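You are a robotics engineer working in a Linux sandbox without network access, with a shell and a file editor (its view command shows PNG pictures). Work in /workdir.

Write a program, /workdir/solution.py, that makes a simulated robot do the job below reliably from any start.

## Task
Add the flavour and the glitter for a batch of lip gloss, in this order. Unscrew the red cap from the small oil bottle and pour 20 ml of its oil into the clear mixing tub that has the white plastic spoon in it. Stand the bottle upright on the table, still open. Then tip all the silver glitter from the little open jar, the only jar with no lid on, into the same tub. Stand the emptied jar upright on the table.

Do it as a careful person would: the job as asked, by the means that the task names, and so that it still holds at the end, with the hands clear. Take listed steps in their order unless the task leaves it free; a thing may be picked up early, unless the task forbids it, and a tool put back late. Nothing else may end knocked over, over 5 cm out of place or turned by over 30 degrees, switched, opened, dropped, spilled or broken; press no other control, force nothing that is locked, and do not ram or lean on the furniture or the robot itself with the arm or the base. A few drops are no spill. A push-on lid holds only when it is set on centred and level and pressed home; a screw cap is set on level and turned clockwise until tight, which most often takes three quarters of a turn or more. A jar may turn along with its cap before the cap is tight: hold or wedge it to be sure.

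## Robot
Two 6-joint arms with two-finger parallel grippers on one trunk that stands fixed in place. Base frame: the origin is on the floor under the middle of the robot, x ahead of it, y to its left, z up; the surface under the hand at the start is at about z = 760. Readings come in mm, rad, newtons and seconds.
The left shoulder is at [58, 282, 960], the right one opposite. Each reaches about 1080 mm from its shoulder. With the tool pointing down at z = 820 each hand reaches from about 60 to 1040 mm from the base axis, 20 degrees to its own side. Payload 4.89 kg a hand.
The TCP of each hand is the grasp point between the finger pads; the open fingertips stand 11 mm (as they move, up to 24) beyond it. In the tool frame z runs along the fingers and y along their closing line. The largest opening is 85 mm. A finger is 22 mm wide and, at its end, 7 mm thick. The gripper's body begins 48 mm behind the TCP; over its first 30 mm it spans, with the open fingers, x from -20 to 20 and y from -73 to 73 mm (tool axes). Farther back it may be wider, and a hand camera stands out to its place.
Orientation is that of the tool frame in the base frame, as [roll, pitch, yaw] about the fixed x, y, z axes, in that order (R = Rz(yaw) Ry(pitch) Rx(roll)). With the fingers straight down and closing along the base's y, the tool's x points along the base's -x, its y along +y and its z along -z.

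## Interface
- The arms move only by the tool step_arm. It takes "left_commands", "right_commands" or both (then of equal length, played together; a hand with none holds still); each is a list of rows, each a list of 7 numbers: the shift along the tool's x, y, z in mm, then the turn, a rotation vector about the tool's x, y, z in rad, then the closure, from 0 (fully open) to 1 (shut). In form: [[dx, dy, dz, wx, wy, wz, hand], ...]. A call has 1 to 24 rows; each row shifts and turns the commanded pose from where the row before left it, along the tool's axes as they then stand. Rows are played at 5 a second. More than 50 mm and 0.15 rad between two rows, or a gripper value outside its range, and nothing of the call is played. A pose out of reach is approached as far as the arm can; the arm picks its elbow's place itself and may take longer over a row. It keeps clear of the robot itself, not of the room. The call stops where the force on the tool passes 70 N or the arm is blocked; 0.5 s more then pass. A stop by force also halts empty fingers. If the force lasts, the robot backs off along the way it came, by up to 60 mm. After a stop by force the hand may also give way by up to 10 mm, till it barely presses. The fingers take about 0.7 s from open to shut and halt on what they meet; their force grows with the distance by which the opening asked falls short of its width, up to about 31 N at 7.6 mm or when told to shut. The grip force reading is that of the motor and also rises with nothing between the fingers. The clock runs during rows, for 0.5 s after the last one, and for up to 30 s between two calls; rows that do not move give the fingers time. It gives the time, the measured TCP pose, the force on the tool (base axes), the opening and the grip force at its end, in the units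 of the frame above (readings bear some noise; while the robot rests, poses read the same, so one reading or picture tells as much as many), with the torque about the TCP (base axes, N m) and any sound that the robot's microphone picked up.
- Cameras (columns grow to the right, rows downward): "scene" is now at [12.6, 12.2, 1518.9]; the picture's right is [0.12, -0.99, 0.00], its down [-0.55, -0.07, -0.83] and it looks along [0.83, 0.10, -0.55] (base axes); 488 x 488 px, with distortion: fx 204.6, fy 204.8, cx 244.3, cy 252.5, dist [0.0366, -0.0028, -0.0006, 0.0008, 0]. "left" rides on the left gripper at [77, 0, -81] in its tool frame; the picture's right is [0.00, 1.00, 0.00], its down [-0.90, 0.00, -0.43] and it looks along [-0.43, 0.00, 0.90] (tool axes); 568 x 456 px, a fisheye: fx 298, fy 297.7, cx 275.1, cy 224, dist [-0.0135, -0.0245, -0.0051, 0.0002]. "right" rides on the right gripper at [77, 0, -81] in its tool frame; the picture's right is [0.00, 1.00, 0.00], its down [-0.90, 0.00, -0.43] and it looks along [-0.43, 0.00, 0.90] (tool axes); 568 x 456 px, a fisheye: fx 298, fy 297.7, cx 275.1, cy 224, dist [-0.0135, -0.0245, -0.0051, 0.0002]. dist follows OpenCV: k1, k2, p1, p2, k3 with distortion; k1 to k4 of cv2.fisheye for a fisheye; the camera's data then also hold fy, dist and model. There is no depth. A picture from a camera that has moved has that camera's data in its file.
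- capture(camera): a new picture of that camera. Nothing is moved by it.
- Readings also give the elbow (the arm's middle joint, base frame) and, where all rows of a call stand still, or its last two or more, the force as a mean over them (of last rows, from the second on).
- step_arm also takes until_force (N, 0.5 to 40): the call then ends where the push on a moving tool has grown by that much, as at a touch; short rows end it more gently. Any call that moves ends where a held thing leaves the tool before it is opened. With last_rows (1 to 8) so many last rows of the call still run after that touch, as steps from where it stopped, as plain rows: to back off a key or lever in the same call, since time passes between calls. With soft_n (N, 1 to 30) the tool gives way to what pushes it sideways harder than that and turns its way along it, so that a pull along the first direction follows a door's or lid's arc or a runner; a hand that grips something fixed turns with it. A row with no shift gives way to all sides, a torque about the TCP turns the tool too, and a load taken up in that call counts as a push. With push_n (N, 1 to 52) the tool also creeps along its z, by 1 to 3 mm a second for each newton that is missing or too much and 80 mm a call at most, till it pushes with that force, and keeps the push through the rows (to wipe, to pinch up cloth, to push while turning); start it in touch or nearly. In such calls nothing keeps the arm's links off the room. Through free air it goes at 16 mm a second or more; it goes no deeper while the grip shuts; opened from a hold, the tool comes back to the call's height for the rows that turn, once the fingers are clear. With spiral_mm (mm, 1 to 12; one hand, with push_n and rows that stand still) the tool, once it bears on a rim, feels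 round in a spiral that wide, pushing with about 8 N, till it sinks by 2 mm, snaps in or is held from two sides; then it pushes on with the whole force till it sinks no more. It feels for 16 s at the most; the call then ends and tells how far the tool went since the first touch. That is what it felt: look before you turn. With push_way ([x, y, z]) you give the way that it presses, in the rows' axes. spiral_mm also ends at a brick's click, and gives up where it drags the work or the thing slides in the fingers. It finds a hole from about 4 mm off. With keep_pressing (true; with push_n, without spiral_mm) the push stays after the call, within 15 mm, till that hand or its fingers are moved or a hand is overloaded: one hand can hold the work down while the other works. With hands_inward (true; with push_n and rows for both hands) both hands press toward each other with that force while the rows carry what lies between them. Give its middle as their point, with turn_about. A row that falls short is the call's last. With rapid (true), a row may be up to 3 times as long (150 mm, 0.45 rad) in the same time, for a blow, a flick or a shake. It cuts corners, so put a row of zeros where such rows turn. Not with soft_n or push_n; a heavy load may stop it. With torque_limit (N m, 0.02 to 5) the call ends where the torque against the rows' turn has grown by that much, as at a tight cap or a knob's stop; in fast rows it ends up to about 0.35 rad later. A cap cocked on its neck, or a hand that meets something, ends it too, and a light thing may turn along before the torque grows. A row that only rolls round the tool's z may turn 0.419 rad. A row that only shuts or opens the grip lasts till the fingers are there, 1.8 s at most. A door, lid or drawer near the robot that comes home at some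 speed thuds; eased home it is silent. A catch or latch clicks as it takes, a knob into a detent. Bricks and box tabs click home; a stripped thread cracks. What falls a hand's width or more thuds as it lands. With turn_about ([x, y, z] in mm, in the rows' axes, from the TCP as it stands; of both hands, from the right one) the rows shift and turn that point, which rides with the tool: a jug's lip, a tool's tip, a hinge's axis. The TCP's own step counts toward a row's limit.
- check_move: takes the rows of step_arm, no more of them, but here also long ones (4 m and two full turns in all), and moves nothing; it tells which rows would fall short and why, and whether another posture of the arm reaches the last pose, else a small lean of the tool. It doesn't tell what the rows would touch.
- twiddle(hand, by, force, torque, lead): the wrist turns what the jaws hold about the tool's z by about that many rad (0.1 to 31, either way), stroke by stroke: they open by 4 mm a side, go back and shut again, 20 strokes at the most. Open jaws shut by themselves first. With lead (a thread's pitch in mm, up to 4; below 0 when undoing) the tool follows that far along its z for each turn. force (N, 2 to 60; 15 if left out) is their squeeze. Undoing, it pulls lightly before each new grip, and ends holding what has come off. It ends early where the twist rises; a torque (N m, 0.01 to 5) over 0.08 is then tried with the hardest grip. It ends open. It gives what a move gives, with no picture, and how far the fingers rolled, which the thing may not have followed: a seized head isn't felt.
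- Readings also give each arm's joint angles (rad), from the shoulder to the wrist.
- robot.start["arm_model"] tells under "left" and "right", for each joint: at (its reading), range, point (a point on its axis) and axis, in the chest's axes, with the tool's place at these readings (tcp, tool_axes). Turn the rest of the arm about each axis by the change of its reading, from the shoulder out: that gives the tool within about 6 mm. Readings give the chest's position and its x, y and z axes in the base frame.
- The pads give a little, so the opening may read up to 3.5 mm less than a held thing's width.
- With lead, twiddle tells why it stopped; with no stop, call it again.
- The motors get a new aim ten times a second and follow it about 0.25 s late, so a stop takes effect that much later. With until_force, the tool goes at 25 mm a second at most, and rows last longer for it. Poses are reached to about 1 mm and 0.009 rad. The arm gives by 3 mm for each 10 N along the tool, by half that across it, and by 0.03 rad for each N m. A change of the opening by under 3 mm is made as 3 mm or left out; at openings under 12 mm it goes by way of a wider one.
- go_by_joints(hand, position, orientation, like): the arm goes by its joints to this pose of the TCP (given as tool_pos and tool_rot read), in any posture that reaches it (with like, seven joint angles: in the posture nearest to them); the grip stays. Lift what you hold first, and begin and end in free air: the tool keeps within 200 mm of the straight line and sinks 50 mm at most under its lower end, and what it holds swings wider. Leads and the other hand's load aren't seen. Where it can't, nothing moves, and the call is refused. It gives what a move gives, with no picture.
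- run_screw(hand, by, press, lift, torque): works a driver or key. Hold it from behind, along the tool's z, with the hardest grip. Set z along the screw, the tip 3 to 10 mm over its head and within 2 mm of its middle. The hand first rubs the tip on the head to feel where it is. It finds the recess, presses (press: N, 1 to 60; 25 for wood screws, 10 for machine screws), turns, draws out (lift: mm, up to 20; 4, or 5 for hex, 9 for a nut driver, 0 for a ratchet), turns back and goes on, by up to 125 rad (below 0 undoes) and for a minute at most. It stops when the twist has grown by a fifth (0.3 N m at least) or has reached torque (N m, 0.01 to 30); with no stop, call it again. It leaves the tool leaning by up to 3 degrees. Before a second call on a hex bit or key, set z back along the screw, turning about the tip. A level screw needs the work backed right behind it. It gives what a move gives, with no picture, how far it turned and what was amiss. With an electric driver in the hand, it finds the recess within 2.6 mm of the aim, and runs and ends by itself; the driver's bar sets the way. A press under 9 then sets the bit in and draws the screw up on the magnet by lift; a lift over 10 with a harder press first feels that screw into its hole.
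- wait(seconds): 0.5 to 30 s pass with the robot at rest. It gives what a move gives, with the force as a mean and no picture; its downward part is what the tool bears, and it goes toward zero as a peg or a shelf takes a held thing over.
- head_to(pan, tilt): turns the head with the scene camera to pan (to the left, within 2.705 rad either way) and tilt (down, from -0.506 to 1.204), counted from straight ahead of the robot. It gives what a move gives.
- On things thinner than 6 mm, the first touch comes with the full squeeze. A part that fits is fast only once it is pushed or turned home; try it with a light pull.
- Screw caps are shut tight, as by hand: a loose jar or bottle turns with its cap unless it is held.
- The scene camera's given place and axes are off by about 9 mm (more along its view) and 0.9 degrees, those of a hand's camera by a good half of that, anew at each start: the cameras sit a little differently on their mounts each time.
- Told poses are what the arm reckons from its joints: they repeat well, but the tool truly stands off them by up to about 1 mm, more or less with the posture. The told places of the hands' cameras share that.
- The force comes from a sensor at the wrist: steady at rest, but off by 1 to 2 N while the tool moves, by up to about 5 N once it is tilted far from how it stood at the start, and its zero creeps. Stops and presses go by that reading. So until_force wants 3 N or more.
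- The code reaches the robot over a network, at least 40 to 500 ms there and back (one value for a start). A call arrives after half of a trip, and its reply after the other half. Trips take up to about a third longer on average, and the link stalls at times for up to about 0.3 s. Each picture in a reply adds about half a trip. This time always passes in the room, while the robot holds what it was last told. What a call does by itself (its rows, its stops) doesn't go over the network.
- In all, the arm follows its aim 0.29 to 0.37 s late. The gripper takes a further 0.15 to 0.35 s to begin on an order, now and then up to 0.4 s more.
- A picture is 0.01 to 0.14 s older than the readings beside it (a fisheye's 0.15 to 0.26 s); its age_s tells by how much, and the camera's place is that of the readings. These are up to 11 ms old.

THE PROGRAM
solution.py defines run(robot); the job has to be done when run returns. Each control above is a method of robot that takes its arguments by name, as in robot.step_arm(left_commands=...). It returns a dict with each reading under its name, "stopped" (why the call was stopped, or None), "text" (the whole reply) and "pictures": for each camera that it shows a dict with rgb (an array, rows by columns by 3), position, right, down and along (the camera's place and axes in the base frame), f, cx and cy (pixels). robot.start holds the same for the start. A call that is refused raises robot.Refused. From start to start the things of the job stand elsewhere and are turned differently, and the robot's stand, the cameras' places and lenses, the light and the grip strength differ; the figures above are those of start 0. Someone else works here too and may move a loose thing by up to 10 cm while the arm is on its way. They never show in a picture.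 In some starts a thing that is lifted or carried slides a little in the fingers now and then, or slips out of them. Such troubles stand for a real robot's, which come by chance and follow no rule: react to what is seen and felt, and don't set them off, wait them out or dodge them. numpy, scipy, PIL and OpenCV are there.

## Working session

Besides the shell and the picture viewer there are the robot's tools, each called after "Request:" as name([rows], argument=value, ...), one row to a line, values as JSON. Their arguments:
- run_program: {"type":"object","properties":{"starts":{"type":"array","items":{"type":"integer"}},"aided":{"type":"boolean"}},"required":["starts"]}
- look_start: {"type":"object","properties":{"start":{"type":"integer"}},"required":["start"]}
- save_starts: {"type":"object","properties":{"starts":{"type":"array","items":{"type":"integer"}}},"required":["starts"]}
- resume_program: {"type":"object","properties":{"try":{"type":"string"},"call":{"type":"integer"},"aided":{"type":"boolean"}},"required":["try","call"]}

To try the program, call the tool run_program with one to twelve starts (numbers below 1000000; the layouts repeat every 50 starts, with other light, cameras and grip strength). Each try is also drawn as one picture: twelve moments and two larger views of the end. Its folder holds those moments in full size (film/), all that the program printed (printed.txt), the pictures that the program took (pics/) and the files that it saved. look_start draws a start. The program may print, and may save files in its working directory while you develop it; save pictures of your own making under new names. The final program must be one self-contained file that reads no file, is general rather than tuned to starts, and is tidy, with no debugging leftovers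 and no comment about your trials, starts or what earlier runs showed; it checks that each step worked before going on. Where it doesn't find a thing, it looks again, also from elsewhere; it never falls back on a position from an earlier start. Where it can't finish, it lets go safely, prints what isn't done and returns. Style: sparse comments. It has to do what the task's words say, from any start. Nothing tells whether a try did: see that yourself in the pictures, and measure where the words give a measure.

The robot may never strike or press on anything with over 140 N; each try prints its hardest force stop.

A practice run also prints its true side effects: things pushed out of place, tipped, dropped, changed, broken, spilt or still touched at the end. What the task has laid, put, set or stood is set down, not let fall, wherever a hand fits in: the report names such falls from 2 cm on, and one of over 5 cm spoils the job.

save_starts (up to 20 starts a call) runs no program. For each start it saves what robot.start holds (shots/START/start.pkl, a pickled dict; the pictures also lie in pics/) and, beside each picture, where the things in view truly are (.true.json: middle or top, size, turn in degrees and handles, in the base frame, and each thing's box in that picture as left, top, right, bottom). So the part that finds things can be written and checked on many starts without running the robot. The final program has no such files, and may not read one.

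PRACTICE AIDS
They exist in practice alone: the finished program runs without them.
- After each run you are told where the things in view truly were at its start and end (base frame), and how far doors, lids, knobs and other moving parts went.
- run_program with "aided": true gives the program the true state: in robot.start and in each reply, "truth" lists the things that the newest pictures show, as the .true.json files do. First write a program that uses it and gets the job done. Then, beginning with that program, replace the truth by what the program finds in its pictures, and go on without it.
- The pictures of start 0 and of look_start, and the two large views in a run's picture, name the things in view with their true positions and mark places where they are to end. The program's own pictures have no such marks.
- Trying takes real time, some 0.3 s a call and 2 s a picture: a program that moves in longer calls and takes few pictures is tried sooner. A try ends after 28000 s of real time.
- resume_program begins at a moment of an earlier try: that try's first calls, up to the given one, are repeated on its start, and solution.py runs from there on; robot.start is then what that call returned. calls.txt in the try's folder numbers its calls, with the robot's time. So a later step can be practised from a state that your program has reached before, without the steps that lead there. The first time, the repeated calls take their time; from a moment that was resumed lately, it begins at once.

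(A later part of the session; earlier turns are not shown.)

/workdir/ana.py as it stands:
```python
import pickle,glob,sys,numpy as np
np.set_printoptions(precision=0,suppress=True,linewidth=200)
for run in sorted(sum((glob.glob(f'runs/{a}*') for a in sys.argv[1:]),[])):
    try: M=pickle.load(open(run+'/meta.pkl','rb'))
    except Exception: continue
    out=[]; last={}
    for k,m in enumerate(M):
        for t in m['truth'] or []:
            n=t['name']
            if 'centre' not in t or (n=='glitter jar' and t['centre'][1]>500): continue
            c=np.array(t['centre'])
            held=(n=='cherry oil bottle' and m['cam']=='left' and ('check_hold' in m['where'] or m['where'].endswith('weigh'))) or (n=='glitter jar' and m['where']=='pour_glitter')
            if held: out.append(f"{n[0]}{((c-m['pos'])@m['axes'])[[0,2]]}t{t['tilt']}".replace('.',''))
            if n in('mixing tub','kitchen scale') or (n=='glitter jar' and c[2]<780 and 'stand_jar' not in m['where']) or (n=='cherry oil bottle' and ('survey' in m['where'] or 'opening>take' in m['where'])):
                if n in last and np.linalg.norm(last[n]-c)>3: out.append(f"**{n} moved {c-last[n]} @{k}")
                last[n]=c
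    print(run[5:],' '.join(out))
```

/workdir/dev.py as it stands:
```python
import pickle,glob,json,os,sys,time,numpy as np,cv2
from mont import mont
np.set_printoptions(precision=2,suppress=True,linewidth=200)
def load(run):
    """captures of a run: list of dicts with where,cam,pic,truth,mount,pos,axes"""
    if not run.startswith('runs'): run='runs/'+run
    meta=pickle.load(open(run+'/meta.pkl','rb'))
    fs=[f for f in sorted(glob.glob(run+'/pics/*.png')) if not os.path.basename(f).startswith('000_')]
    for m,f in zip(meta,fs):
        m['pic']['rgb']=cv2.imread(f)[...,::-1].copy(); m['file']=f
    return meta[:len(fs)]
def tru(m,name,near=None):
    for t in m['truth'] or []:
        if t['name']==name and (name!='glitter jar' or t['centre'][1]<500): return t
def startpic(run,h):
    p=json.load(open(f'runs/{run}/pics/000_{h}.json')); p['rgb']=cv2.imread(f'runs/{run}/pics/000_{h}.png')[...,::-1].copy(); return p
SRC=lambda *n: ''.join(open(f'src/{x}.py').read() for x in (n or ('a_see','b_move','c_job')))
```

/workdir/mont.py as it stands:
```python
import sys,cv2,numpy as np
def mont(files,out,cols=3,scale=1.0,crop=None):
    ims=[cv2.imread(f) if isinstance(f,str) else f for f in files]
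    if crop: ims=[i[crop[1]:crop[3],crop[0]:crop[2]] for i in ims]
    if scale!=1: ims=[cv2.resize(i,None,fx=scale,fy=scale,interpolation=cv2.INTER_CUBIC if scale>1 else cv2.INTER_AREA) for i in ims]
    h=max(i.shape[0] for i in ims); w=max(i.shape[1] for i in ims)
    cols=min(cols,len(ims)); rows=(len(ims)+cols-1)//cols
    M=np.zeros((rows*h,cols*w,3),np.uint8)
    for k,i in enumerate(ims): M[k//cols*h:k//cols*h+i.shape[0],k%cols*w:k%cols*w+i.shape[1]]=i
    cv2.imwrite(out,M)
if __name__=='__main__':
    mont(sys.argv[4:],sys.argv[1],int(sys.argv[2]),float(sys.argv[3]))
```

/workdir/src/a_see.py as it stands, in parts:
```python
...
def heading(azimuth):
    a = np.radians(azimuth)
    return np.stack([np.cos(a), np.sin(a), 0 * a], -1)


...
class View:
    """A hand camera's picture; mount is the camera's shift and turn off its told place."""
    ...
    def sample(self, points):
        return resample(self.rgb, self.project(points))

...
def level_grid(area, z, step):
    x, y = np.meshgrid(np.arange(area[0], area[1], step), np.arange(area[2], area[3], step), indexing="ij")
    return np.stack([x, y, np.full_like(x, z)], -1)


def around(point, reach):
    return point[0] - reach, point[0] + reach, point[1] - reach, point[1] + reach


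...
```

Request:
run_program(starts=[5,7,1,6,14,15,18,19,20,21,22,23], aided=true)

```text
start 5: the program ran to its end; ended at 34 s after 18 calls; force stops 0; side effects: none; picture: runs/015_start5/film.png
truly, at the start (base frame, mm): cherry oil bottle middle [514.0, 336.0, 806.0], turned 21.0 degrees; mixing tub middle [860.0, 0.0, 799.0], turned -76.0 degrees; work table top [875.0, -50.0, 760.0], turned -90.0 degrees; glitter jar middle [517.0, -116.0, 776.0], turned -144.0 degrees; lid middle [514.0, 336.0, 849.0], turned 21.0 degrees; kitchen scale tare button middle [774.0, 355.0, 779.0], slid to -0.0 (shut 0.0, open 2.0); kitchen scale middle [860.0, 410.0, 769.0], turned -90.0 degrees; lid middle [600.0, -350.0, 764.0], turned -90.0 degrees
truly, at the end (base frame, mm): cherry oil bottle middle [514.0, 336.0, 806.0], turned 21.0 degrees; mixing tub middle [860.0, 0.0, 799.0], turned -76.0 degrees; work table top [875.0, -50.0, 760.0], turned -90.0 degrees; glitter jar middle [517.0, -116.0, 776.0], turned -144.0 degrees; lid middle [514.0, 336.0, 849.0], turned 21.0 degrees; lid middle [600.0, -350.0, 764.0], turned -90.0 degrees; kitchen scale tare button middle [774.0, 355.0, 779.0], slid to -0.0 (shut 0.0, open 2.0); pigment pouch middle [811.0, -431.0, 763.0], turned -86.0 degrees; pigment pouch middle [808.0, -538.0, 763.0], turned -93.0 degrees; lid middle [780.0, 650.0, 791.0], turned -87.0 degrees; kitchen scale middle [860.0, 410.0, 769.0], turned -90.0 degrees; red pouch zip middle [853.0, -428.0, 763.0], turned to -0.0 degrees (shut 0.0, open 70.0); glitter jar middle [780.0, 650.0, 776.0], turned -87.0 degrees; purple pouch zip middle [850.0, -540.0, 763.0], turned to -0.0 degrees (shut 0.0, open 70.0); lid middle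 [890.0, 610.0, 849.0], turned -81.0 degrees
truly, parts that move: kitchen scale tare button slides from 0 (shut) to 2 (open) mm: -0 at the start, -0 to -0 on the way, -0 at the end; blue pouch zip turns from 0 (shut) to 70 (open) degrees: -0 at the start, -0 to -0 on the way, -0 at the end; red pouch zip turns from 0 (shut) to 70 (open) degrees: -0 at the start, -0 to -0 on the way, -0 at the end; purple pouch zip turns from 0 (shut) to 70 (open) degrees: -0 at the start, -0 to -0 on the way, -0 at the end
Stopped: the left arm fell short of its goal. Not done: unscrew the cap, pour 20 ml of oil, stand the bottle on the table, tip in the glitter, stand the jar on the table.
t 33.9 weights None None tilt None

start 7: the program ran to its end; ended at 321 s after 171 calls; force stops 0; side effects: none; picture: runs/015_start7/film.png
truly, at the start (base frame, mm): cherry oil bottle middle [698.0, 225.0, 806.0], turned -10.0 degrees; mixing tub middle [960.0, 50.0, 799.0], turned -76.0 degrees; work table top [975.0, 0.0, 760.0], turned -90.0 degrees; glitter jar middle [713.0, -207.0, 776.0], turned -77.0 degrees; lid middle [698.0, 225.0, 849.0], turned -10.0 degrees; kitchen scale tare button middle [874.0, 405.0, 779.0], slid to -0.0 (shut 0.0, open 2.0); lid middle [700.0, -300.0, 764.0], turned -90.0 degrees
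truly, at the end (base frame, mm): cherry oil bottle middle [652.0, 277.0, 806.0], turned -4.0 degrees; mixing tub middle [960.0, 50.0, 799.0], turned -76.0 degrees; work table top [975.0, 0.0, 760.0], turned -90.0 degrees; glitter jar middle [733.0, -166.0, 776.0], turned -83.0 degrees; lid middle [700.0, -300.0, 764.0], turned -90.0 degrees; kitchen scale tare button middle [874.0, 405.0, 779.0], slid to -0.0 (shut 0.0, open 2.0); pigment pouch middle [908.0, -488.0, 763.0], turned -93.0 degrees
truly, parts that move: kitchen scale tare button slides from 0 (shut) to 2 (open) mm: -0 at the start, -0 to -0 on the way, -0 at the end; blue pouch zip turns from 0 (shut) to 70 (open) degrees: -0 at the start, -0 to -0 on the way, -0 at the end; red pouch zip turns from 0 (shut) to 70 (open) degrees: -0 at the start, -0 to -0 on the way, -0 at the end; purple pouch zip turns from 0 (shut) to 70 (open) degrees: -0 at the start, -0 to -0 on the way, -0 at the end; oil pump slides from 0 (shut) to 13 (open) mm: -0 at the start, -0 to -0 on the way, -0 at the end
Oil poured: 20 g by the scale, about 22 ml.
Done.
t 320.8 weights 51 31 tilt 92.61290322580646

start 1: the program ran to its end; ended at 256 s after 143 calls; force stops 0; side effects: none; picture: runs/015_start1/film.png
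truly, at the start (base frame, mm): cherry oil bottle middle [753.0, -6.0, 806.0], turned 82.0 degrees; mixing tub middle [910.0, 50.0, 799.0], turned -76.0 degrees; work table top [925.0, 0.0, 760.0], turned -90.0 degrees; glitter jar middle [677.0, -68.0, 776.0], turned 121.0 degrees; lid middle [650.0, -300.0, 764.0], turned -90.0 degrees; lid middle [753.0, -6.0, 849.0], turned 82.0 degrees
truly, at the end (base frame, mm): cherry oil bottle middle [650.0, 278.0, 806.0], turned 102.0 degrees; mixing tub middle [910.0, 50.0, 799.0], turned -76.0 degrees; work table top [925.0, 0.0, 760.0], turned -90.0 degrees; glitter jar middle [627.0, -87.0, 776.0], turned 121.0 degrees; lid middle [650.0, -300.0, 764.0], turned -90.0 degrees; kitchen scale tare button middle [824.0, 405.0, 779.0], slid to -0.0 (shut 0.0, open 2.0); pigment pouch middle [858.0, -488.0, 763.0], turned -93.0 degrees; pigment pouch middle [861.0, -381.0, 763.0], turned -86.0 degrees; kitchen scale middle [910.0, 460.0, 769.0], turned -90.0 degrees
truly, parts that move: kitchen scale tare button slides from 0 (shut) to 2 (open) mm: -0 at the start, -0 to -0 on the way, -0 at the end; blue pouch zip turns from 0 (shut) to 70 (open) degrees: -0 at the start, -0 to -0 on the way, -0 at the end; purple pouch zip turns from 0 (shut) to 70 (open) degrees: -0 at the start, -0 to -0 on the way, -0 at the end; red pouch zip turns from 0 (shut) to 70 (open) degrees: -0 at the start, -0 to -0 on the way, -0 at the end; oil pump slides from 0 (shut) to 13 (open) mm: -0 at the start, -0 to -0 on the way, -0 at the end
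Oil poured: 19 g by the scale, about 21 ml.
Done.
t 255.7 weights 52 33 tilt 91.96774193548387

start 6: the program ran to its end; ended at 245 s after 157 calls; force stops 0; side effects: none; picture: runs/015_start6/film.png
truly, at the start (base frame, mm): cherry oil bottle middle [801.0, -38.0, 806.0], turned 178.0 degrees; mixing tub middle [960.0, 0.0, 799.0], turned -76.0 degrees; work table top [975.0, -50.0, 760.0], turned -90.0 degrees; glitter jar middle [741.0, 28.0, 776.0], turned 156.0 degrees; lid middle [700.0, -350.0, 764.0], turned -90.0 degrees; lid middle [801.0, -38.0, 849.0], turned 178.0 degrees
truly, at the end (base frame, mm): cherry oil bottle middle [651.0, 277.0, 806.0], turned -174.0 degrees; mixing tub middle [960.0, 0.0, 799.0], turned -76.0 degrees; work table top [975.0, -50.0, 760.0], turned -90.0 degrees; glitter jar middle [752.0, 69.0, 776.0], turned 158.0 degrees; lid middle [700.0, -350.0, 764.0], turned -90.0 degrees; kitchen scale tare button middle [874.0, 355.0, 779.0], slid to -0.0 (shut 0.0, open 2.0); pigment pouch middle [911.0, -431.0, 763.0], turned -86.0 degrees
truly, parts that move: kitchen scale tare button slides from 0 (shut) to 2 (open) mm: -0 at the start, -0 to -0 on the way, -0 at the end; blue pouch zip turns from 0 (shut) to 70 (open) degrees: -0 at the start, -0 to -0 on the way, -0 at the end; red pouch zip turns from 0 (shut) to 70 (open) degrees: -0 at the start, -0 to -0 on the way, -0 at the end; purple pouch zip turns from 0 (shut) to 70 (open) degrees: -0 at the start, -0 to -0 on the way, -0 at the end; oil pump slides from 0 (shut) to 13 (open) mm: -0 at the start, -0 to -0 on the way, -0 at the end
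Oil poured: 18 g by the scale, about 20 ml.
Done.
t 244.6 weights 52 34 tilt 91.96774193548387

start 14: the program ran to its end; ended at 270 s after 168 calls; force stops 0; side effects: none; picture: runs/015_start14/film.png
truly, at the start (base frame, mm): cherry oil bottle middle [648.0, -18.0, 806.0], turned 179.0 degrees; mixing tub middle [860.0, 0.0, 799.0], turned -76.0 degrees; work table top [875.0, -50.0, 760.0], turned -90.0 degrees; glitter jar middle [570.0, 52.0, 776.0], turned 145.0 degrees; lid middle [648.0, -18.0, 849.0], turned 179.0 degrees; lid middle [600.0, -350.0, 764.0], turned -90.0 degrees
truly, at the end (base frame, mm): cherry oil bottle middle [652.0, 277.0, 806.0], turned 150.0 degrees; mixing tub middle [860.0, 0.0, 799.0], turned -76.0 degrees; work table top [875.0, -50.0, 760.0], turned -90.0 degrees; glitter jar middle [589.0, 104.0, 776.0], turned 144.0 degrees; lid middle [600.0, -350.0, 764.0], turned -90.0 degrees; kitchen scale tare button middle [774.0, 355.0, 779.0], slid to -0.0 (shut 0.0, open 2.0); pigment pouch middle [811.0, -431.0, 763.0], turned -86.0 degrees; pigment pouch middle [808.0, -538.0, 763.0], turned -93.0 degrees; lid middle [780.0, 650.0, 791.0], turned -87.0 degrees; kitchen scale middle [860.0, 410.0, 769.0], turned -90.0 degrees; red pouch zip middle [852.0, -428.0, 763.0], turned to -0.0 degrees (shut 0.0, open 70.0); lid middle [890.0, 610.0, 849.0], turned -81.0 degrees; purple pouch zip middle [850.0, -540.0, 763.0], turned to -0.0 degrees (shut 0.0, open 70.0)
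truly, parts that move: kitchen scale tare button slides from 0 (shut) to 2 (open) mm: -0 at the start, -0 to -0 on the way, -0 at the end; blue pouch zip turns from 0 (shut) to 70 (open) degrees: -0 at the start, -0 to -0 on the way, -0 at the end; red pouch zip turns from 0 (shut) to 70 (open) degrees: -0 at the start, -0 to -0 on the way, -0 at the end; purple pouch zip turns from 0 (shut) to 70 (open) degrees: -0 at the start, -0 to -0 on the way, -0 at the end; oil pump slides from 0 (shut) to 13 (open) mm: -0 at the start, -0 to -0 on the way, -0 at the end
Oil poured: 18 g by the scale, about 20 ml.
Trying again: the jar slipped out of the fingers.
Done.
t 270.0 weights 51 33 tilt 92.61290322580646

start 15: the program ran to its end; ended at 324 s after 184 calls; force stops 0; side effects: none; picture: runs/015_start15/film.png
truly, at the start (base frame, mm): cherry oil bottle middle [902.0, 286.0, 806.0], turned 16.0 degrees; mixing tub middle [960.0, 0.0, 799.0], turned -76.0 degrees; work table top [975.0, -50.0, 760.0], turned -90.0 degrees; glitter jar middle [783.0, -265.0, 776.0], turned -69.0 degrees
truly, at the end (base frame, mm): cherry oil bottle middle [652.0, 278.0, 806.0], turned 2.0 degrees; mixing tub middle [960.0, 0.0, 799.0], turned -76.0 degrees; work table top [975.0, -50.0, 760.0], turned -90.0 degrees; glitter jar middle [772.0, -207.0, 776.0], turned -64.0 degrees; lid middle [700.0, -350.0, 764.0], turned -90.0 degrees; kitchen scale tare button middle [874.0, 355.0, 779.0], slid to -0.0 (shut 0.0, open 2.0); pigment pouch middle [911.0, -431.0, 763.0], turned -86.0 degrees
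truly, parts that move: kitchen scale tare button slides from 0 (shut) to 2 (open) mm: -0 at the start, -0 to -0 on the way, -0 at the end; blue pouch zip turns from 0 (shut) to 70 (open) degrees: -0 at the start, -0 to -0 on the way, -0 at the end; red pouch zip turns from 0 (shut) to 70 (open) degrees: -0 at the start, -0 to -0 on the way, -0 at the end; purple pouch zip turns from 0 (shut) to 70 (open) degrees: -0 at the start, -0 to -0 on the way, -0 at the end; oil pump slides from 0 (shut) to 13 (open) mm: -0 at the start, -0 to -0 on the way, -0 at the end
Oil poured: 19 g by the scale, about 21 ml.
Stopped: the jar can't be brought safely over the tub. Not done: tip in the glitter, stand the jar on the table.
t 324.0 weights 50 31 tilt 93.3

start 18: the program ran to its end; ended at 229 s after 143 calls; force stops 0; side effects: none; picture: runs/015_start18/film.png
truly, at the start (base frame, mm): cherry oil bottle middle [825.0, 327.0, 806.0], turned -86.0 degrees; mixing tub middle [910.0, 50.0, 799.0], turned -76.0 degrees; work table top [925.0, 0.0, 760.0], turned -90.0 degrees; glitter jar middle [641.0, 37.0, 776.0], turned 171.0 degrees; lid middle [650.0, -300.0, 764.0], turned -90.0 degrees; lid middle [825.0, 327.0, 849.0], turned -86.0 degrees
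truly, at the end (base frame, mm): cherry oil bottle middle [651.0, 278.0, 806.0], turned -96.0 degrees; mixing tub middle [910.0, 50.0, 799.0], turned -76.0 degrees; work table top [925.0, 0.0, 760.0], turned -90.0 degrees; glitter jar middle [627.0, 81.0, 776.0], turned -169.0 degrees; lid middle [650.0, -300.0, 764.0], turned -90.0 degrees; kitchen scale tare button middle [824.0, 405.0, 779.0], slid to -0.0 (shut 0.0, open 2.0); pigment pouch middle [858.0, -488.0, 763.0], turned -93.0 degrees; pigment pouch middle [861.0, -381.0, 763.0], turned -86.0 degrees; lid middle [561.0, -94.0, 767.0], turned -75.0 degrees; kitchen scale middle [910.0, 460.0, 769.0], turned -90.0 degrees
truly, parts that move: kitchen scale tare button slides from 0 (shut) to 2 (open) mm: -0 at the start, -0 to -0 on the way, -0 at the end; blue pouch zip turns from 0 (shut) to 70 (open) degrees: -0 at the start, -0 to -0 on the way, -0 at the end; purple pouch zip turns from 0 (shut) to 70 (open) degrees: -0 at the start, -0 to -0 on the way, -0 at the end; red pouch zip turns from 0 (shut) to 70 (open) degrees: -0 at the start, -0 to -0 on the way, -0 at the end; oil pump slides from 0 (shut) to 13 (open) mm: -0 at the start, -0 to -0 on the way, -0 at the end
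Oil poured: 19 g by the scale, about 21 ml.
Done.
t 228.7 weights 50 31 tilt 93.3

start 19: the program ran to its end; ended at 253 s after 143 calls; force stops 0; side effects: none; picture: runs/015_start19/film.png
truly, at the start (base frame, mm): cherry oil bottle middle [597.0, -127.0, 806.0], turned -99.0 degrees; mixing tub middle [910.0, -50.0, 799.0], turned -76.0 degrees; work table top [925.0, -100.0, 760.0], turned -90.0 degrees; glitter jar middle [719.0, -250.0, 776.0], turned -174.0 degrees; lid middle [597.0, -127.0, 849.0], turned -99.0 degrees
truly, at the end (base frame, mm): cherry oil bottle middle [649.0, 278.0, 806.0], turned -59.0 degrees; mixing tub middle [910.0, -50.0, 799.0], turned -76.0 degrees; work table top [925.0, -100.0, 760.0], turned -90.0 degrees; glitter jar middle [671.0, -225.0, 776.0], turned -170.0 degrees; lid middle [650.0, -400.0, 764.0], turned -90.0 degrees; kitchen scale tare button middle [824.0, 305.0, 779.0], slid to -0.0 (shut 0.0, open 2.0); lid middle [830.0, 600.0, 791.0], turned -87.0 degrees; pigment pouch middle [861.0, -481.0, 763.0], turned -86.0 degrees; glitter jar middle [830.0, 600.0, 776.0], turned -87.0 degrees; pigment pouch middle [858.0, -588.0, 763.0], turned -93.0 degrees; lid middle [940.0, 560.0, 849.0], turned -81.0 degrees
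truly, parts that move: kitchen scale tare button slides from 0 (shut) to 2 (open) mm: -0 at the start, -0 to -0 on the way, -0 at the end; blue pouch zip turns from 0 (shut) to 70 (open) degrees: -0 at the start, -0 to -0 on the way, -0 at the end; red pouch zip turns from 0 (shut) to 70 (open) degrees: -0 at the start, -0 to -0 on the way, -0 at the end; purple pouch zip turns from 0 (shut) to 70 (open) degrees: -0 at the start, -0 to -0 on the way, -0 at the end; oil pump slides from 0 (shut) to 13 (open) mm: -0 at the start, -0 to -0 on the way, -0 at the end
Oil poured: 19 g by the scale, about 21 ml.
Done.
t 252.8 weights 52 33 tilt 91.96774193548387

start 20: the program ran to its end; ended at 305 s after 179 calls; force stops 0; side effects: none; picture: runs/015_start20/film.png
truly, at the start (base frame, mm): cherry oil bottle middle [728.0, 376.0, 806.0], turned 12.0 degrees; mixing tub middle [910.0, 0.0, 799.0], turned -76.0 degrees; work table top [925.0, -50.0, 760.0], turned -90.0 degrees; glitter jar middle [733.0, -51.0, 776.0], turned -165.0 degrees; lid middle [728.0, 376.0, 849.0], turned 12.0 degrees
truly, at the end (base frame, mm): cherry oil bottle middle [650.0, 278.0, 806.0], turned -5.0 degrees; mixing tub middle [910.0, 0.0, 799.0], turned -76.0 degrees; work table top [925.0, -50.0, 760.0], turned -90.0 degrees; glitter jar middle [728.0, -113.0, 776.0], turned -170.0 degrees; lid middle [650.0, -350.0, 764.0], turned -90.0 degrees; kitchen scale tare button middle [824.0, 355.0, 779.0], slid to -0.0 (shut 0.0, open 2.0); pigment pouch middle [861.0, -431.0, 763.0], turned -86.0 degrees; pigment pouch middle [858.0, -538.0, 763.0], turned -93.0 degrees; lid middle [830.0, 650.0, 791.0], turned -87.0 degrees; red pouch zip middle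 [903.0, -428.0, 763.0], turned to -0.0 degrees (shut 0.0, open 70.0); glitter jar middle [830.0, 650.0, 776.0], turned -87.0 degrees; kitchen scale middle [910.0, 410.0, 769.0], turned -90.0 degrees
truly, parts that move: kitchen scale tare button slides from 0 (shut) to 2 (open) mm: -0 at the start, -0 to -0 on the way, -0 at the end; blue pouch zip turns from 0 (shut) to 70 (open) degrees: -0 at the start, -0 to -0 on the way, -0 at the end; red pouch zip turns from 0 (shut) to 70 (open) degrees: -0 at the start, -0 to -0 on the way, -0 at the end; purple pouch zip turns from 0 (shut) to 70 (open) degrees: -0 at the start, -0 to -0 on the way, -0 at the end; oil pump slides from 0 (shut) to 13 (open) mm: -0 at the start, -0 to -0 on the way, -0 at the end
Oil poured: 19 g by the scale, about 21 ml.
Done.
t 305.4 weights 51 32 tilt 92.61290322580646

start 21: the program ran to its end; ended at 417 s after 246 calls; force stops 0; side effects: none; picture: runs/015_start21/film.png
truly, at the start (base frame, mm): cherry oil bottle middle [724.0, -50.0, 806.0], turned -164.0 degrees; mixing tub middle [960.0, 0.0, 799.0], turned -76.0 degrees; work table top [975.0, -50.0, 760.0], turned -90.0 degrees; glitter jar middle [631.0, 64.0, 776.0], turned 2.0 degrees; lid middle [724.0, -50.0, 849.0], turned -164.0 degrees; lid middle [700.0, -350.0, 764.0], turned -90.0 degrees
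truly, at the end (base frame, mm): cherry oil bottle middle [652.0, 277.0, 806.0], turned 177.0 degrees; mixing tub middle [960.0, 0.0, 799.0], turned -76.0 degrees; work table top [975.0, -50.0, 760.0], turned -90.0 degrees; glitter jar middle [622.0, 106.0, 776.0], turned 3.0 degrees; lid middle [700.0, -350.0, 764.0], turned -90.0 degrees; kitchen scale tare button middle [874.0, 355.0, 779.0], slid to -0.0 (shut 0.0, open 2.0); pigment pouch middle [911.0, -431.0, 763.0], turned -86.0 degrees
truly, parts that move: kitchen scale tare button slides from 0 (shut) to 2 (open) mm: -0 at the start, -0 to -0 on the way, -0 at the end; blue pouch zip turns from 0 (shut) to 70 (open) degrees: -0 at the start, -0 to -0 on the way, -0 at the end; red pouch zip turns from 0 (shut) to 70 (open) degrees: -0 at the start, -0 to -0 on the way, -0 at the end; purple pouch zip turns from 0 (shut) to 70 (open) degrees: -0 at the start, -0 to -0 on the way, -0 at the end; oil pump slides from 0 (shut) to 13 (open) mm: -0 at the start, -0 to -0 on the way, -0 at the end
Oil poured: 19 g by the scale, about 21 ml.
Trying again: the jar slipped out of the fingers.
Done.
t 417.0 weights 51 32 tilt 92.61290322580646

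start 22: the program ran to its end; ended at 227 s after 142 calls; force stops 0; side effects: none; picture: runs/015_start22/film.png
truly, at the start (base frame, mm): cherry oil bottle middle [603.0, -56.0, 806.0], turned -12.0 degrees; mixing tub middle [860.0, -50.0, 799.0], turned -76.0 degrees; work table top [875.0, -100.0, 760.0], turned -90.0 degrees; glitter jar middle [669.0, -74.0, 776.0], turned -166.0 degrees; lid middle [600.0, -400.0, 764.0], turned -90.0 degrees; lid middle [603.0, -56.0, 849.0], turned -12.0 degrees; kitchen scale tare button middle [774.0, 305.0, 779.0], slid to -0.0 (shut 0.0, open 2.0); pigment pouch middle [811.0, -481.0, 763.0], turned -86.0 degrees; pigment pouch middle [839.0, -190.0, 768.0], turned -42.0 degrees
truly, at the end (base frame, mm): cherry oil bottle middle [652.0, 278.0, 806.0], turned 1.0 degrees; mixing tub middle [860.0, -50.0, 799.0], turned -76.0 degrees; work table top [875.0, -100.0, 760.0], turned -90.0 degrees; glitter jar middle [620.0, -118.0, 776.0], turned -167.0 degrees; lid middle [600.0, -400.0, 764.0], turned -90.0 degrees; kitchen scale tare button middle [774.0, 305.0, 779.0], slid to -0.0 (shut 0.0, open 2.0); lid middle [780.0, 600.0, 791.0], turned -87.0 degrees; pigment pouch middle [811.0, -481.0, 763.0], turned -86.0 degrees; pigment pouch middle [808.0, -588.0, 763.0], turned -93.0 degrees; lid middle [890.0, 560.0, 849.0], turned -81.0 degrees; red pouch zip middle [852.0, -478.0, 763.0], turned to -0.0 degrees (shut 0.0, open 70.0); kitchen scale middle [860.0, 360.0, 769.0], turned -90.0 degrees; vanilla oil bottle middle [890.0, 560.0, 806.0], turned -81.0 degrees; purple pouch zip middle [849.0, -590.0, 763.0], turned to -0.0 degrees (shut 0.0, open 70.0)
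truly, parts that move: kitchen scale tare button slides from 0 (shut) to 2 (open) mm: -0 at the start, -0 to -0 on the way, -0 at the end; blue pouch zip turns from 0 (shut) to 70 (open) degrees: -0 at the start, -0 to -0 on the way, -0 at the end; red pouch zip turns from 0 (shut) to 70 (open) degrees: -0 at the start, -0 to -0 on the way, -0 at the end; purple pouch zip turns from 0 (shut) to 70 (open) degrees: -0 at the start, -0 to -0 on the way, -0 at the end; oil pump slides from 0 (shut) to 13 (open) mm: -0 at the start, -0 to -0 on the way, -0 at the end
Oil poured: 19 g by the scale, about 21 ml.
Done.
t 227.4 weights 50 31 tilt 93.3

start 23: the program ran to its end; ended at 238 s after 143 calls; force stops 0; side effects: none; picture: runs/015_start23/film.png
truly, at the start (base frame, mm): cherry oil bottle middle [626.0, 363.0, 806.0], turned 179.0 degrees; mixing tub middle [960.0, 0.0, 799.0], turned -76.0 degrees; work table top [975.0, -50.0, 760.0], turned -90.0 degrees; glitter jar middle [626.0, -236.0, 776.0], turned 9.0 degrees; lid middle [626.0, 363.0, 849.0], turned 179.0 degrees
truly, at the end (base frame, mm): cherry oil bottle middle [650.0, 277.0, 806.0], turned 163.0 degrees; mixing tub middle [960.0, 0.0, 799.0], turned -76.0 degrees; work table top [975.0, -50.0, 760.0], turned -90.0 degrees; glitter jar middle [651.0, -184.0, 776.0], turned 13.0 degrees; lid middle [700.0, -350.0, 764.0], turned -90.0 degrees; kitchen scale tare button middle [874.0, 355.0, 779.0], slid to -0.0 (shut 0.0, open 2.0); pigment pouch middle [911.0, -431.0, 763.0], turned -86.0 degrees
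truly, parts that move: kitchen scale tare button slides from 0 (shut) to 2 (open) mm: -0 at the start, -0 to -0 on the way, -0 at the end; blue pouch zip turns from 0 (shut) to 70 (open) degrees: -0 at the start, -0 to -0 on the way, -0 at the end; red pouch zip turns from 0 (shut) to 70 (open) degrees: -0 at the start, -0 to -0 on the way, -0 at the end; purple pouch zip turns from 0 (shut) to 70 (open) degrees: -0 at the start, -0 to -0 on the way, -0 at the end; oil pump slides from 0 (shut) to 13 (open) mm: -0 at the start, -0 to -0 on the way, -0 at the end
Oil poured: 19 g by the scale, about 21 ml.
Done.
t 237.6 weights 50 31 tilt 93.3
```

```bash
cd /workdir; python3 ana.py 015 | cut -c1-330; echo; tail -5 runs/015_start5/log.txt | cut -c1-200; echo; grep -n -A22 "pour_glitter" runs/015_start14/log.txt | sed -n '12,36p' | cut -c1-190
```

```text
015_start1 c[2 0]t0 c[ 1 -0]t0 c[ 1 -0]t0 c[ 2 -0]t10 c[1 0]t1 c[ 2 -0]t1 c[ 1 -1]t0
015_start14 c[1 0]t0 **cherry oil bottle moved [-39. -70.  35.] @9 **cherry oil bottle moved [ -1.  -1. -35.] @10 c[2 1]t0 c[-1 -3]t2 c[-2 -4]t4 c[2 0]t10 c[2 0]t0 c[1 0]t1 c[1 0]t0 **glitter jar moved [4. 5. 0.] @40
015_start15 c[3 4]t0 c[3 4]t0 c[3 4]t0 c[3 3]t10 c[3 2]t0 c[2 3]t0 c[2 3]t1
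015_start18 c[1 1]t0 c[-1 -2]t1 c[-2 -1]t1 c[-1 -2]t11 c[-1 -2]t1 c[-1 -2]t0 c[3 1]t0
015_start19 c[-0 -2]t0 c[-0 -3]t0 c[ 0 -2]t0 c[-25  -0]t12 c[-25   1]t2 c[-26   0]t4 c[-2 -5]t0
015_start20 c[1 2]t0 c[1 2]t0 c[1 1]t0 c[3 3]t10 c[2 1]t0 c[2 2]t1 c[2 2]t0
015_start21 c[2 1]t0 c[1 0]t0 c[ 1 -0]t0 c[ 2 -1]t10 c[-2 -4]t1 c[-2 -3]t1 c[2 1]t0 **glitter jar moved [-10.  43.   0.] @49 **glitter jar moved [-4. -2.  0.] @63
015_start22 c[ 1 -0]t1 c[ 2 -1]t1 c[ 0 -1]t0 c[-2 -2]t11 c[-1 -1]t1 c[-1 -2]t0 c[-1 -2]t1
015_start23 c[ 1 -1]t0 c[ 1 -1]t0 c[ 1 -1]t0 c[1 1]t10 c[2 1]t0 c[1 1]t1 c[2 1]t0
015_start5 
015_start6 c[-1 -1]t0 **cherry oil bottle moved [-26. -74.  35.] @9 **cherry oil bottle moved [  0.   1. -35.] @10 c[-0 -4]t0 c[ 0 -4]t0 c[-0 -4]t0 c[ 1 -3]t10 c[ 1 -3]t0 c[ 1 -2]t0 c[ 0 -4]t1
015_start7 c[1 1]t0 c[1 1]t1 c[2 0]t1 c[2 2]t10 c[3 3]t0 c[2 1]t1 c[ 1 -0]t0 **glitter jar moved [17. 40.  0.] @40

24.0 l survey>move n3 [495.6, 342.7, 1029.7] w85.3 F[0.3, 0.2, -0.1] 
28.0 l survey>change_posture n0 [660.3, 329.3, 1019.9] w85.3 F[-0.9, 0.5, -0.1] 
30.4 l uncap>unscrew>hold_for_opening>take>close_in>travel n9 [442.7, 381.8, 946.7] w85.3 F[-0.5, 0.6, 0.1] 
31.6 r let_go>park>travel n1 [559.8, -430.7, 1050.5] w85.3 F[0.9, 1.4, -0.4] 
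33.9 l let_go>park>travel n4 [560.2, 429.1, 1050.4] w85.3 F[-0.2, 0.3, -0.4] 

191-     = fit_jar [570.542  51.039 760.   ]
192:211.6 r pour_glitter>come_over_tub>take>grip n1 [566.9, 47.8, 782.4] w40.0 F[-1.3, 0.8, 2.2] 
193:214.8 IN[-3 -1  8]t1 l pour_glitter>come_over_tub>watch_tub>look_at>travel n8 [772.3, 167.9, 991.0] w85.2 F[-3.5, 1.7, 2.6] 
194:  PIC 40 left pour_glitter>come_over_tub>watch_tub>look_at {'cher': ([652.0, 277.0, 806.0], 0), 'mixi': ([860.0, 0.0, 799.0], 0), 'glit': ([570.0, 52.0, 776.0], 1)}
195-     = find_tub [858.   6. 831.]
196:217.4 IN[-139  -21   63]t0 r pour_glitter>come_over_tub>travel n12 [588.9, 44.0, 929.1] w0.0 F[-0.8, 0.9, 1.9] stopped in row 5 (right hand): the held thing left the tool; the commanded 
197:219.3 r pour_glitter>come_over_tub>take>grip n1 [588.6, 44.1, 929.1] w85.2 F[-1.2, 1.1, 2.1] 
198:221.4 r pour_glitter>come_over_tub>take>close_in>travel n6 [474.6, -36.9, 845.4] w85.2 F[-1.0, 0.8, 2.5] 
199:  PIC 41 right pour_glitter>come_over_tub>take>close_in {'cher': ([652.0, 277.0, 806.0], 0), 'mixi': ([860.0, 0.0, 799.0], 0), 'glit': ([574.0, 57.0, 776.0], 0)}
200-     = find_jar (array([575.042,  58.539, 760.   ]), 0.9959263205528259)
201-     = fit_jar [574.59   58.165 760.   ]
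202:223.3 r pour_glitter>come_over_tub>take>close_in>move n4 [537.8, 24.5, 804.6] w85.2 F[-1.1, 0.8, 2.6] 
203:  PIC 42 right pour_glitter>come_over_tub>take>close_in {'cher': ([652.0, 277.0, 806.0], 0), 'mixi': ([860.0, 0.0, 799.0], 0), 'glit': ([574.0, 57.0, 776.0], 0)}
204-     = find_jar (array([574.59 ,  56.665, 760.   ]), 0.9068506956100464)
205-     = fit_jar [574.649  56.865 760.   ]
206:224.8 r pour_glitter>come_over_tub>take>close_in>move n2 [571.3, 52.9, 782.0] w85.2 F[-1.3, 1.1, 2.1] 
207:  PIC 43 right pour_glitter>come_over_tub>take>close_in {'cher': ([652.0, 277.0, 806.0], 0), 'mixi': ([860.0, 0.0, 799.0], 0), 'glit': ([574.0, 57.0, 776.0], 0)}
208-     = find_jar (array([574.649,  55.365, 760.   ]), 0.9957582354545593)
209-     = fit_jar [575.136  56.523 760.   ]
210:227.2 r pour_glitter>come_over_tub>take>grip n1 [571.5, 52.9, 781.8] w40.4 F[-1.2, 1.0, 1.8] 
211:228.2 IN[-3 -1  7]t1 l pour_glitter>come_over_tub>watch_tub>look_at>travel n1 [769.7, 176.0, 991.8] w85.2 F[-3.0, 1.7, 2.2] 
212:  PIC 44 left pour_glitter>come_over_tub>watch_tub>look_at {'cher': ([652.0, 277.0, 806.0], 0), 'mixi': ([860.0, 0.0, 799.0], 0), 'glit': ([575.0, 57.0, 776.0], 1)}
213-     = find_tub [858.   6. 831.]
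214:232.1 IN[-2 -1  7]t20 r pour_glitter>come_over_tub>travel n12 [847.8, 0.1, 890.9] w40.4 F[-1.4, 1.4, 2.5] 
215:  PIC 45 right pour_glitter>come_over_tub>check_hold {'cher': ([652.0, 277.0, 806.0], 0), 'mixi': ([860.0, 0.0, 799.0], 0), 'glit': ([854.0, 4.0, 887.0], 20)}
```

```bash
cd /workdir && for s in 7 15 20 21; do echo == $s; grep -E "find_tub|fit_held|PIC.*(over_tub |check_hold)" runs/015_start$s/log.txt | sed -E "s/\{.*//; s/ +/ /g; s/pour_(oil|glitter)>come_over_tub/\1/" | tr '\n' ' ' | cut -c1-1500; echo; done
```

```text
== 7
 = find_tub [952. 44. 831.]  PIC 10 left uncap>unscrew>hold_for_opening>stand>check_hold   PIC 16 left pour_oil>weigh>stand>check_hold   = find_tub [960. 46. 831.]  PIC 22 left oil>check_hold   PIC 23 right oil   = find_tub [958. 46. 831.]  PIC 25 left pour_oil>weigh>stand>check_hold   PIC 30 left stand_bottle>put_down>stand>check_hold   = find_tub [960. 44. 831.]  PIC 36 right glitter>check_hold   = fit_held_jar [961.932 40.225 868.485]  PIC 37 left glitter   = find_tub [958. 58. 831.]  = find_tub [960. 54. 831.]  PIC 39 right glitter>check_hold   = fit_held_jar [964.596 47.827 855.517]  PIC 40 right glitter>take>stand>check_hold   = fit_held_jar [ 734.338 -166.339 794.312]  = find_tub [960. 54. 831.]  PIC 46 right glitter>check_hold   = fit_held_jar [962.389 49.095 871.609]  PIC 47 left glitter   = find_tub [958. 56. 831.]  PIC 48 right pour_glitter>check_hold   = fit_held_jar [ 730.014 -168.9 819.249]  PIC 49 right stand_jar>put_down>stand>check_hold   = fit_held_jar [ 735.133 -165.824 790.856] 

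== 15
 = find_tub [962. -6. 831.]  PIC 10 left uncap>unscrew>hold_for_opening>stand>check_hold   PIC 16 left pour_oil>weigh>stand>check_hold   = find_tub [958. -4. 831.]  PIC 22 left oil>check_hold   PIC 23 right oil   = find_tub [958. -4. 831.]  PIC 25 left pour_oil>weigh>stand>check_hold   PIC 30 left stand_bottle>put_down>stand>check_hold   = find_tub [960. -8. 831.]  PIC 36 right glitter>check_hold   = fit_held_jar [960.403 -9.636 871.227]  PIC 37 left glitter   = find_tub [958. 6. 831.]  = find_tub [960. -8. 831.]  PIC 39 right glitter>check_hold   = fit_held_jar [961.726 -10.663 872.13 ]  PIC 40 left glitter   = find_tub [958. 6. 831.]  = find_tub [960. -8. 831.]  PIC 42 right glitter>check_hold   = fit_held_jar [962.739 -12.785 871.29 ]  PIC 43 left glitter   = find_tub [956. 6. 831.]  = find_tub [960. -8. 831.]  PIC 45 right glitter>check_hold   = fit_held_jar [962.522 -12.7 871.863]  PIC 46 left glitter   = find_tub [956. 8. 831.]  = find_tub [960. -10. 831.]  PIC 48 right glitter>check_hold   = fit_held_jar [962.798 -14.177 871.517]  PIC 49 left glitter   = find_tub [958. 6. 831.]  = find_tub [960. -10. 831.]  PIC 51 right glitter>check_hold   = fit_held_jar [961.692 -12.784 873.383]  PIC 52 left glitter   = find_tub [958. 6. 831.]  PIC 53 right let_go>stand>check_hold   = fit_held_jar [ 769.858 -208.496 794.462] 

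== 20
 = find_tub [906. 6. 831.]  PIC 10 left uncap>unscrew>hold_for_opening>stand>check_hold   PIC 16 left pour_oil>weigh>stand>check_hold   = find_tub [908. -6. 831.]  PIC 22 left oil>check_hold   PIC 23 right oil   = find_tub [908. -6. 831.]  PIC 25 left pour_oil>weigh>stand>check_hold   PIC 30 left stand_bottle>put_down>stand>check_hold   = find_tub [910. -8. 831.]  PIC 36 right glitter>check_hold   = fit_held_jar [911.852 -10.388 871.411]  PIC 37 left glitter   = find_tub [906. 8. 831.]  = find_tub [910. -6. 831.]  PIC 39 right glitter>check_hold   = fit_held_jar [911.689 -8.955 870.444]  PIC 40 left glitter   = find_tub [906. 8. 831.]  = find_tub [910. -6. 831.]  PIC 42 right glitter>check_hold   = fit_held_jar [911.906 -9.519 870.095]  PIC 43 left glitter   = find_tub [906. 8. 831.]  = find_tub [912. -8. 831.]  PIC 45 right glitter>check_hold   = fit_held_jar [914.202 -12.116 871.326]  PIC 46 left glitter   = find_tub [906. 8. 831.]  = find_tub [908. 8. 831.]  PIC 48 right glitter>check_hold   = fit_held_jar [908.789 6.896 872.993]  PIC 49 left glitter   = find_tub [908. 8. 831.]  PIC 50 right pour_glitter>check_hold   = fit_held_jar [734.019 -50.389 820.333]  PIC 51 right stand_jar>put_down>stand>check_hold   = fit_held_jar [ 727.719 -112.976 796.078] 

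== 21
 = find_tub [964. -6. 831.]  PIC 10 left uncap>unscrew>hold_for_opening>stand>check_hold   PIC 16 left pour_oil>weigh>stand>check_hold   = find_tub [960. -4. 831.]  PIC 22 left oil>check_hold   PIC 23 right oil   = find_tub [960. -4. 831.]  PIC 25 left pour_oil>weigh>stand>check_hold   PIC 30 left stand_bottle>put_down>stand>check_hold   = find_tub [962. -6. 831.]  PIC 36 right glitter>check_hold   = fit_held_jar [962.783 -8.108 873.242]  PIC 37 left glitter   = find_tub [960. 8. 831.]  = find_tub [962. -6. 831.]  PIC 39 right glitter>check_hold   = fit_held_jar [962.88 -13.216 869.506]  PIC 40 left glitter   = find_tub [960. 8. 831.]  = find_tub [964. -6. 831.]  PIC 42 right glitter>check_hold   = fit_held_jar [965.245 -9.388 874.728]  PIC 43 left glitter   = find_tub [960. 8. 831.]  = find_tub [964. -6. 831.]  PIC 45 right glitter>check_hold   = fit_held_jar [967.703 -10.402 870.11 ]  PIC 46 left glitter   = find_tub [960. 8. 831.]  = find_tub [962. -8. 831.]  PIC 48 right glitter>check_hold   = fit_held_jar [965.153 -13.58 863.867]  PIC 49 right glitter>take>stand>check_hold   = fit_held_jar [621.155 103.303 794.438]  = find_tub [962. 6. 831.]  = find_tub [962. -6. 831.]  PIC 59 right glitter>check_hold   = fit_held_jar [963.68 -10.187 871.29 ]  PIC 60 left glitter   = find_tub [960. 8. 831.]  = find_tub [964. -8. 831.]  PIC 62 right glitter>check_hold   = fit_held_jar [969.028 -10.529 864.552]  PIC 63 right glitter>take>stand>check_hold   = fit_held_jar [620.715 103.834 7
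```

```bash
cd /workdir && cat > inlog.sh <<'E'
#!/bin/bash
# compact in-hand history of a run
grep -E " IN\[|left the tool" runs/$1/log.txt | sed -E 's/^([0-9.]+) IN\[ *([-0-9]+) +([-0-9]+) +([-0-9]+)\]t([0-9]+) . ([a-z_>]*>)?([a-z_]+>[a-z_]+) .*/\1 \2,\4 t\5 \7/' | awk '{k=$2; split(k,a,","); if ((a[1]-px)^2+(a[2]-pz)^2>=6) printf "%s:[%s]%s %s | ", $1,$2,$3,$4; px=a[1]; pz=a[2]} END{print ""}'
E
chmod +x inlog.sh; for s in 7 21 19 14 18 20 15 1; do echo "== $s"; ./inlog.sh 015_start$s; done; grep -A3 "left the tool" runs/015_start21/log.txt | cut -c1-250; grep -h "left the tool" runs/015_start21/calls.txt | cut -c1-400
```

```text
== 7
153.0:[IN[]2 -1 | 154.2:[2,2]t93 pour_oil>move | 166.0:[IN[2]1 2]t10 | 219.3:[-3,7]t1 look_at>travel | 235.7:[-9,7]t7 park>travel | 246.7:[-18,7]t13 come_over_tub>travel | 273.9:[-3,7]t1 look_at>travel | 290.1:[IN[-3]-1 8]t142 | 293.5:[-3,8]t142 pour_glitter>wait | 299.3:[IN[-2]0 8]t26 | 303.7:[-2,7]t1 pour_glitter>travel | 
== 21
133.8:[3,0]t93 pour_oil>move | 145.1:[IN[2]0 0]t11 | 147.9:[-2,-4]t1 weigh>travel | 170.2:[2,1]t0 stand>travel | 191.4:[-3,8]t1 look_at>travel | 246.2:[-10,6]t1 park>travel | 266.9:[-16,6]t3 park>travel | 298.2:[-3,7]t1 look_at>travel | 300.4:[-127,73]t0 come_over_tub>travel | 311.0:[-3,8]t0 look_at>travel | 334.8:[-9,10]t16 come_over_tub>travel | 340.7:[-13,11]t7 stand>travel | 356.6:[-3,7]t1 look_at>travel | 380.8:[-8,6]t26 come_over_tub>travel | 389.4:[IN[-7]1 6]t136 | 392.5:[-7,6]t136 pour_glitter>wait | 398.0:[IN[-8]1 7]t30 | 402.0:[-10,7]t4 pour_glitter>travel | 
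== 19
140.5:[-25,1]t12 come_over_tub>travel | 148.3:[IN[-23]1 1]t92 | 149.4:[-23,0]t92 pour_oil>move | 161.0:[IN[-25]0 1]t13 | 163.7:[-25,1]t2 weigh>travel | 188.0:[-2,-5]t0 stand>travel | 209.7:[-1,10]t1 look_at>travel | 223.4:[IN[-3]1 9]t141 | 226.7:[-3,9]t141 pour_glitter>wait | 232.4:[IN[-1]1 10]t26 | 236.8:[-1,10]t1 pour_glitter>travel | 
== 14
124.5:[-1,-3]t2 weigh>travel | 143.2:[2,1]t0 look_at>travel | 214.8:[-3,8]t1 look_at>travel | 217.4:[-139,63]t0 come_over_tub>travel | 228.2:[-3,7]t1 look_at>travel | 241.2:[IN[-4]0 7]t142 | 244.4:[-4,7]t142 pour_glitter>wait | 250.0:[IN[-2]0 7]t27 | 254.0:[-5,7]t2 pour_glitter>travel | 
== 18
100.0:[-1,-2]t1 weigh>travel | 119.1:[3,0]t0 look_at>travel | 123.3:[0,-2]t11 come_over_tub>travel | 168.8:[3,1]t0 stand>travel | 189.0:[-2,9]t0 look_at>travel | 201.5:[IN[-1]0 8]t141 | 204.6:[-1,8]t141 pour_glitter>wait | 210.1:[IN[-2]0 8]t25 | 213.9:[-2,8]t1 pour_glitter>travel | 
== 20
127.6:[IN[3]0 2]t93 | 128.5:[3,2]t93 pour_oil>move | 139.9:[IN[2]1 2]t10 | 184.7:[-4,7]t1 look_at>travel | 278.1:[IN[-2]-1 7]t142 | 281.2:[-3,7]t142 pour_glitter>wait | 286.9:[IN[-3]1 7]t27 | 290.1:[-3,7]t1 pour_glitter>travel | 
== 15
35.8:[3,4]t0 stand>travel | 134.1:[IN[2]0 2]t93 | 135.1:[3,3]t93 pour_oil>move | 146.5:[IN[3]0 3]t10 | 149.1:[3,2]t0 weigh>travel | 193.3:[-3,8]t1 look_at>travel | 
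== 1
212.6:[-4,8]t1 look_at>travel | 226.5:[IN[-4]0 8]t142 | 229.8:[-3,8]t142 pour_glitter>wait | 235.6:[IN[-3]0 8]t23 | 239.4:[-3,8]t1 pour_glitter>travel | 
300.4 IN[-127   -2   73]t0 r pour_glitter>come_over_tub>travel n13 [619.7, 101.1, 922.1] w0.4 F[2.5, -1.6, -1.0] stopped in row 4 (right hand): the held thing left the tool; the commanded pose is now the measured one
302.3 r pour_glitter>come_over_tub>take>grip n1 [619.5, 101.1, 922.1] w85.3 F[2.5, -1.5, -1.1] 
304.2 r pour_glitter>come_over_tub>take>close_in>travel n6 [527.0, 15.2, 846.1] w85.3 F[1.8, -1.7, -1.0] 
  PIC 55 right pour_glitter>come_over_tub>take>close_in {'cher': ([652.0, 277.0, 806.0], 0), 'mixi': ([960.0, 0.0, 799.0], 0), 'glit': ([624.0, 107.0, 776.0], 0)}
```

```bash
cd /workdir && cat > t21.py <<'E'
from dev import *
exec(SRC('a_see'))
acc={}
for run in sorted(glob.glob('runs/015_*')):
    M=load(run)
    for m in M:
        if m['where'].endswith('watch_tub>look_at'):
            t=np.array(tru(m,'mixing tub')['centre']); v=View(m['pic'],m['mount'])
            for z in (829,833):
                im=v.sample(level_grid(around(t,100),z,0.5)); acc.setdefault((m['cam'],z),[]).append(im/np.median(im[...,0])*100)
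ims=[]
for k in sorted(acc):
    im=np.ascontiguousarray((np.mean(acc[k],0)*1.4).clip(0,255).astype(np.uint8)[...,::-1])
    az=np.arange(0,360,10.); rad=(np.abs(heading(az+76)[:,:2]/(67,69))**2.7).sum(1)**(-1/2.7)
    for p in heading(az)[:,:2]*rad[:,None]*2+200: cv2.circle(im,(int(p[1]),int(p[0])),1,(0,0,255),-1)
    ims.append(im[::-1,::-1].copy()); print(k,len(acc[k]))
mont(ims,'/tmp/m.png',4)
E
python3 t21.py
```

```text
('left', 829) 32
('left', 833) 32
('right', 829) 11
('right', 833) 11
```

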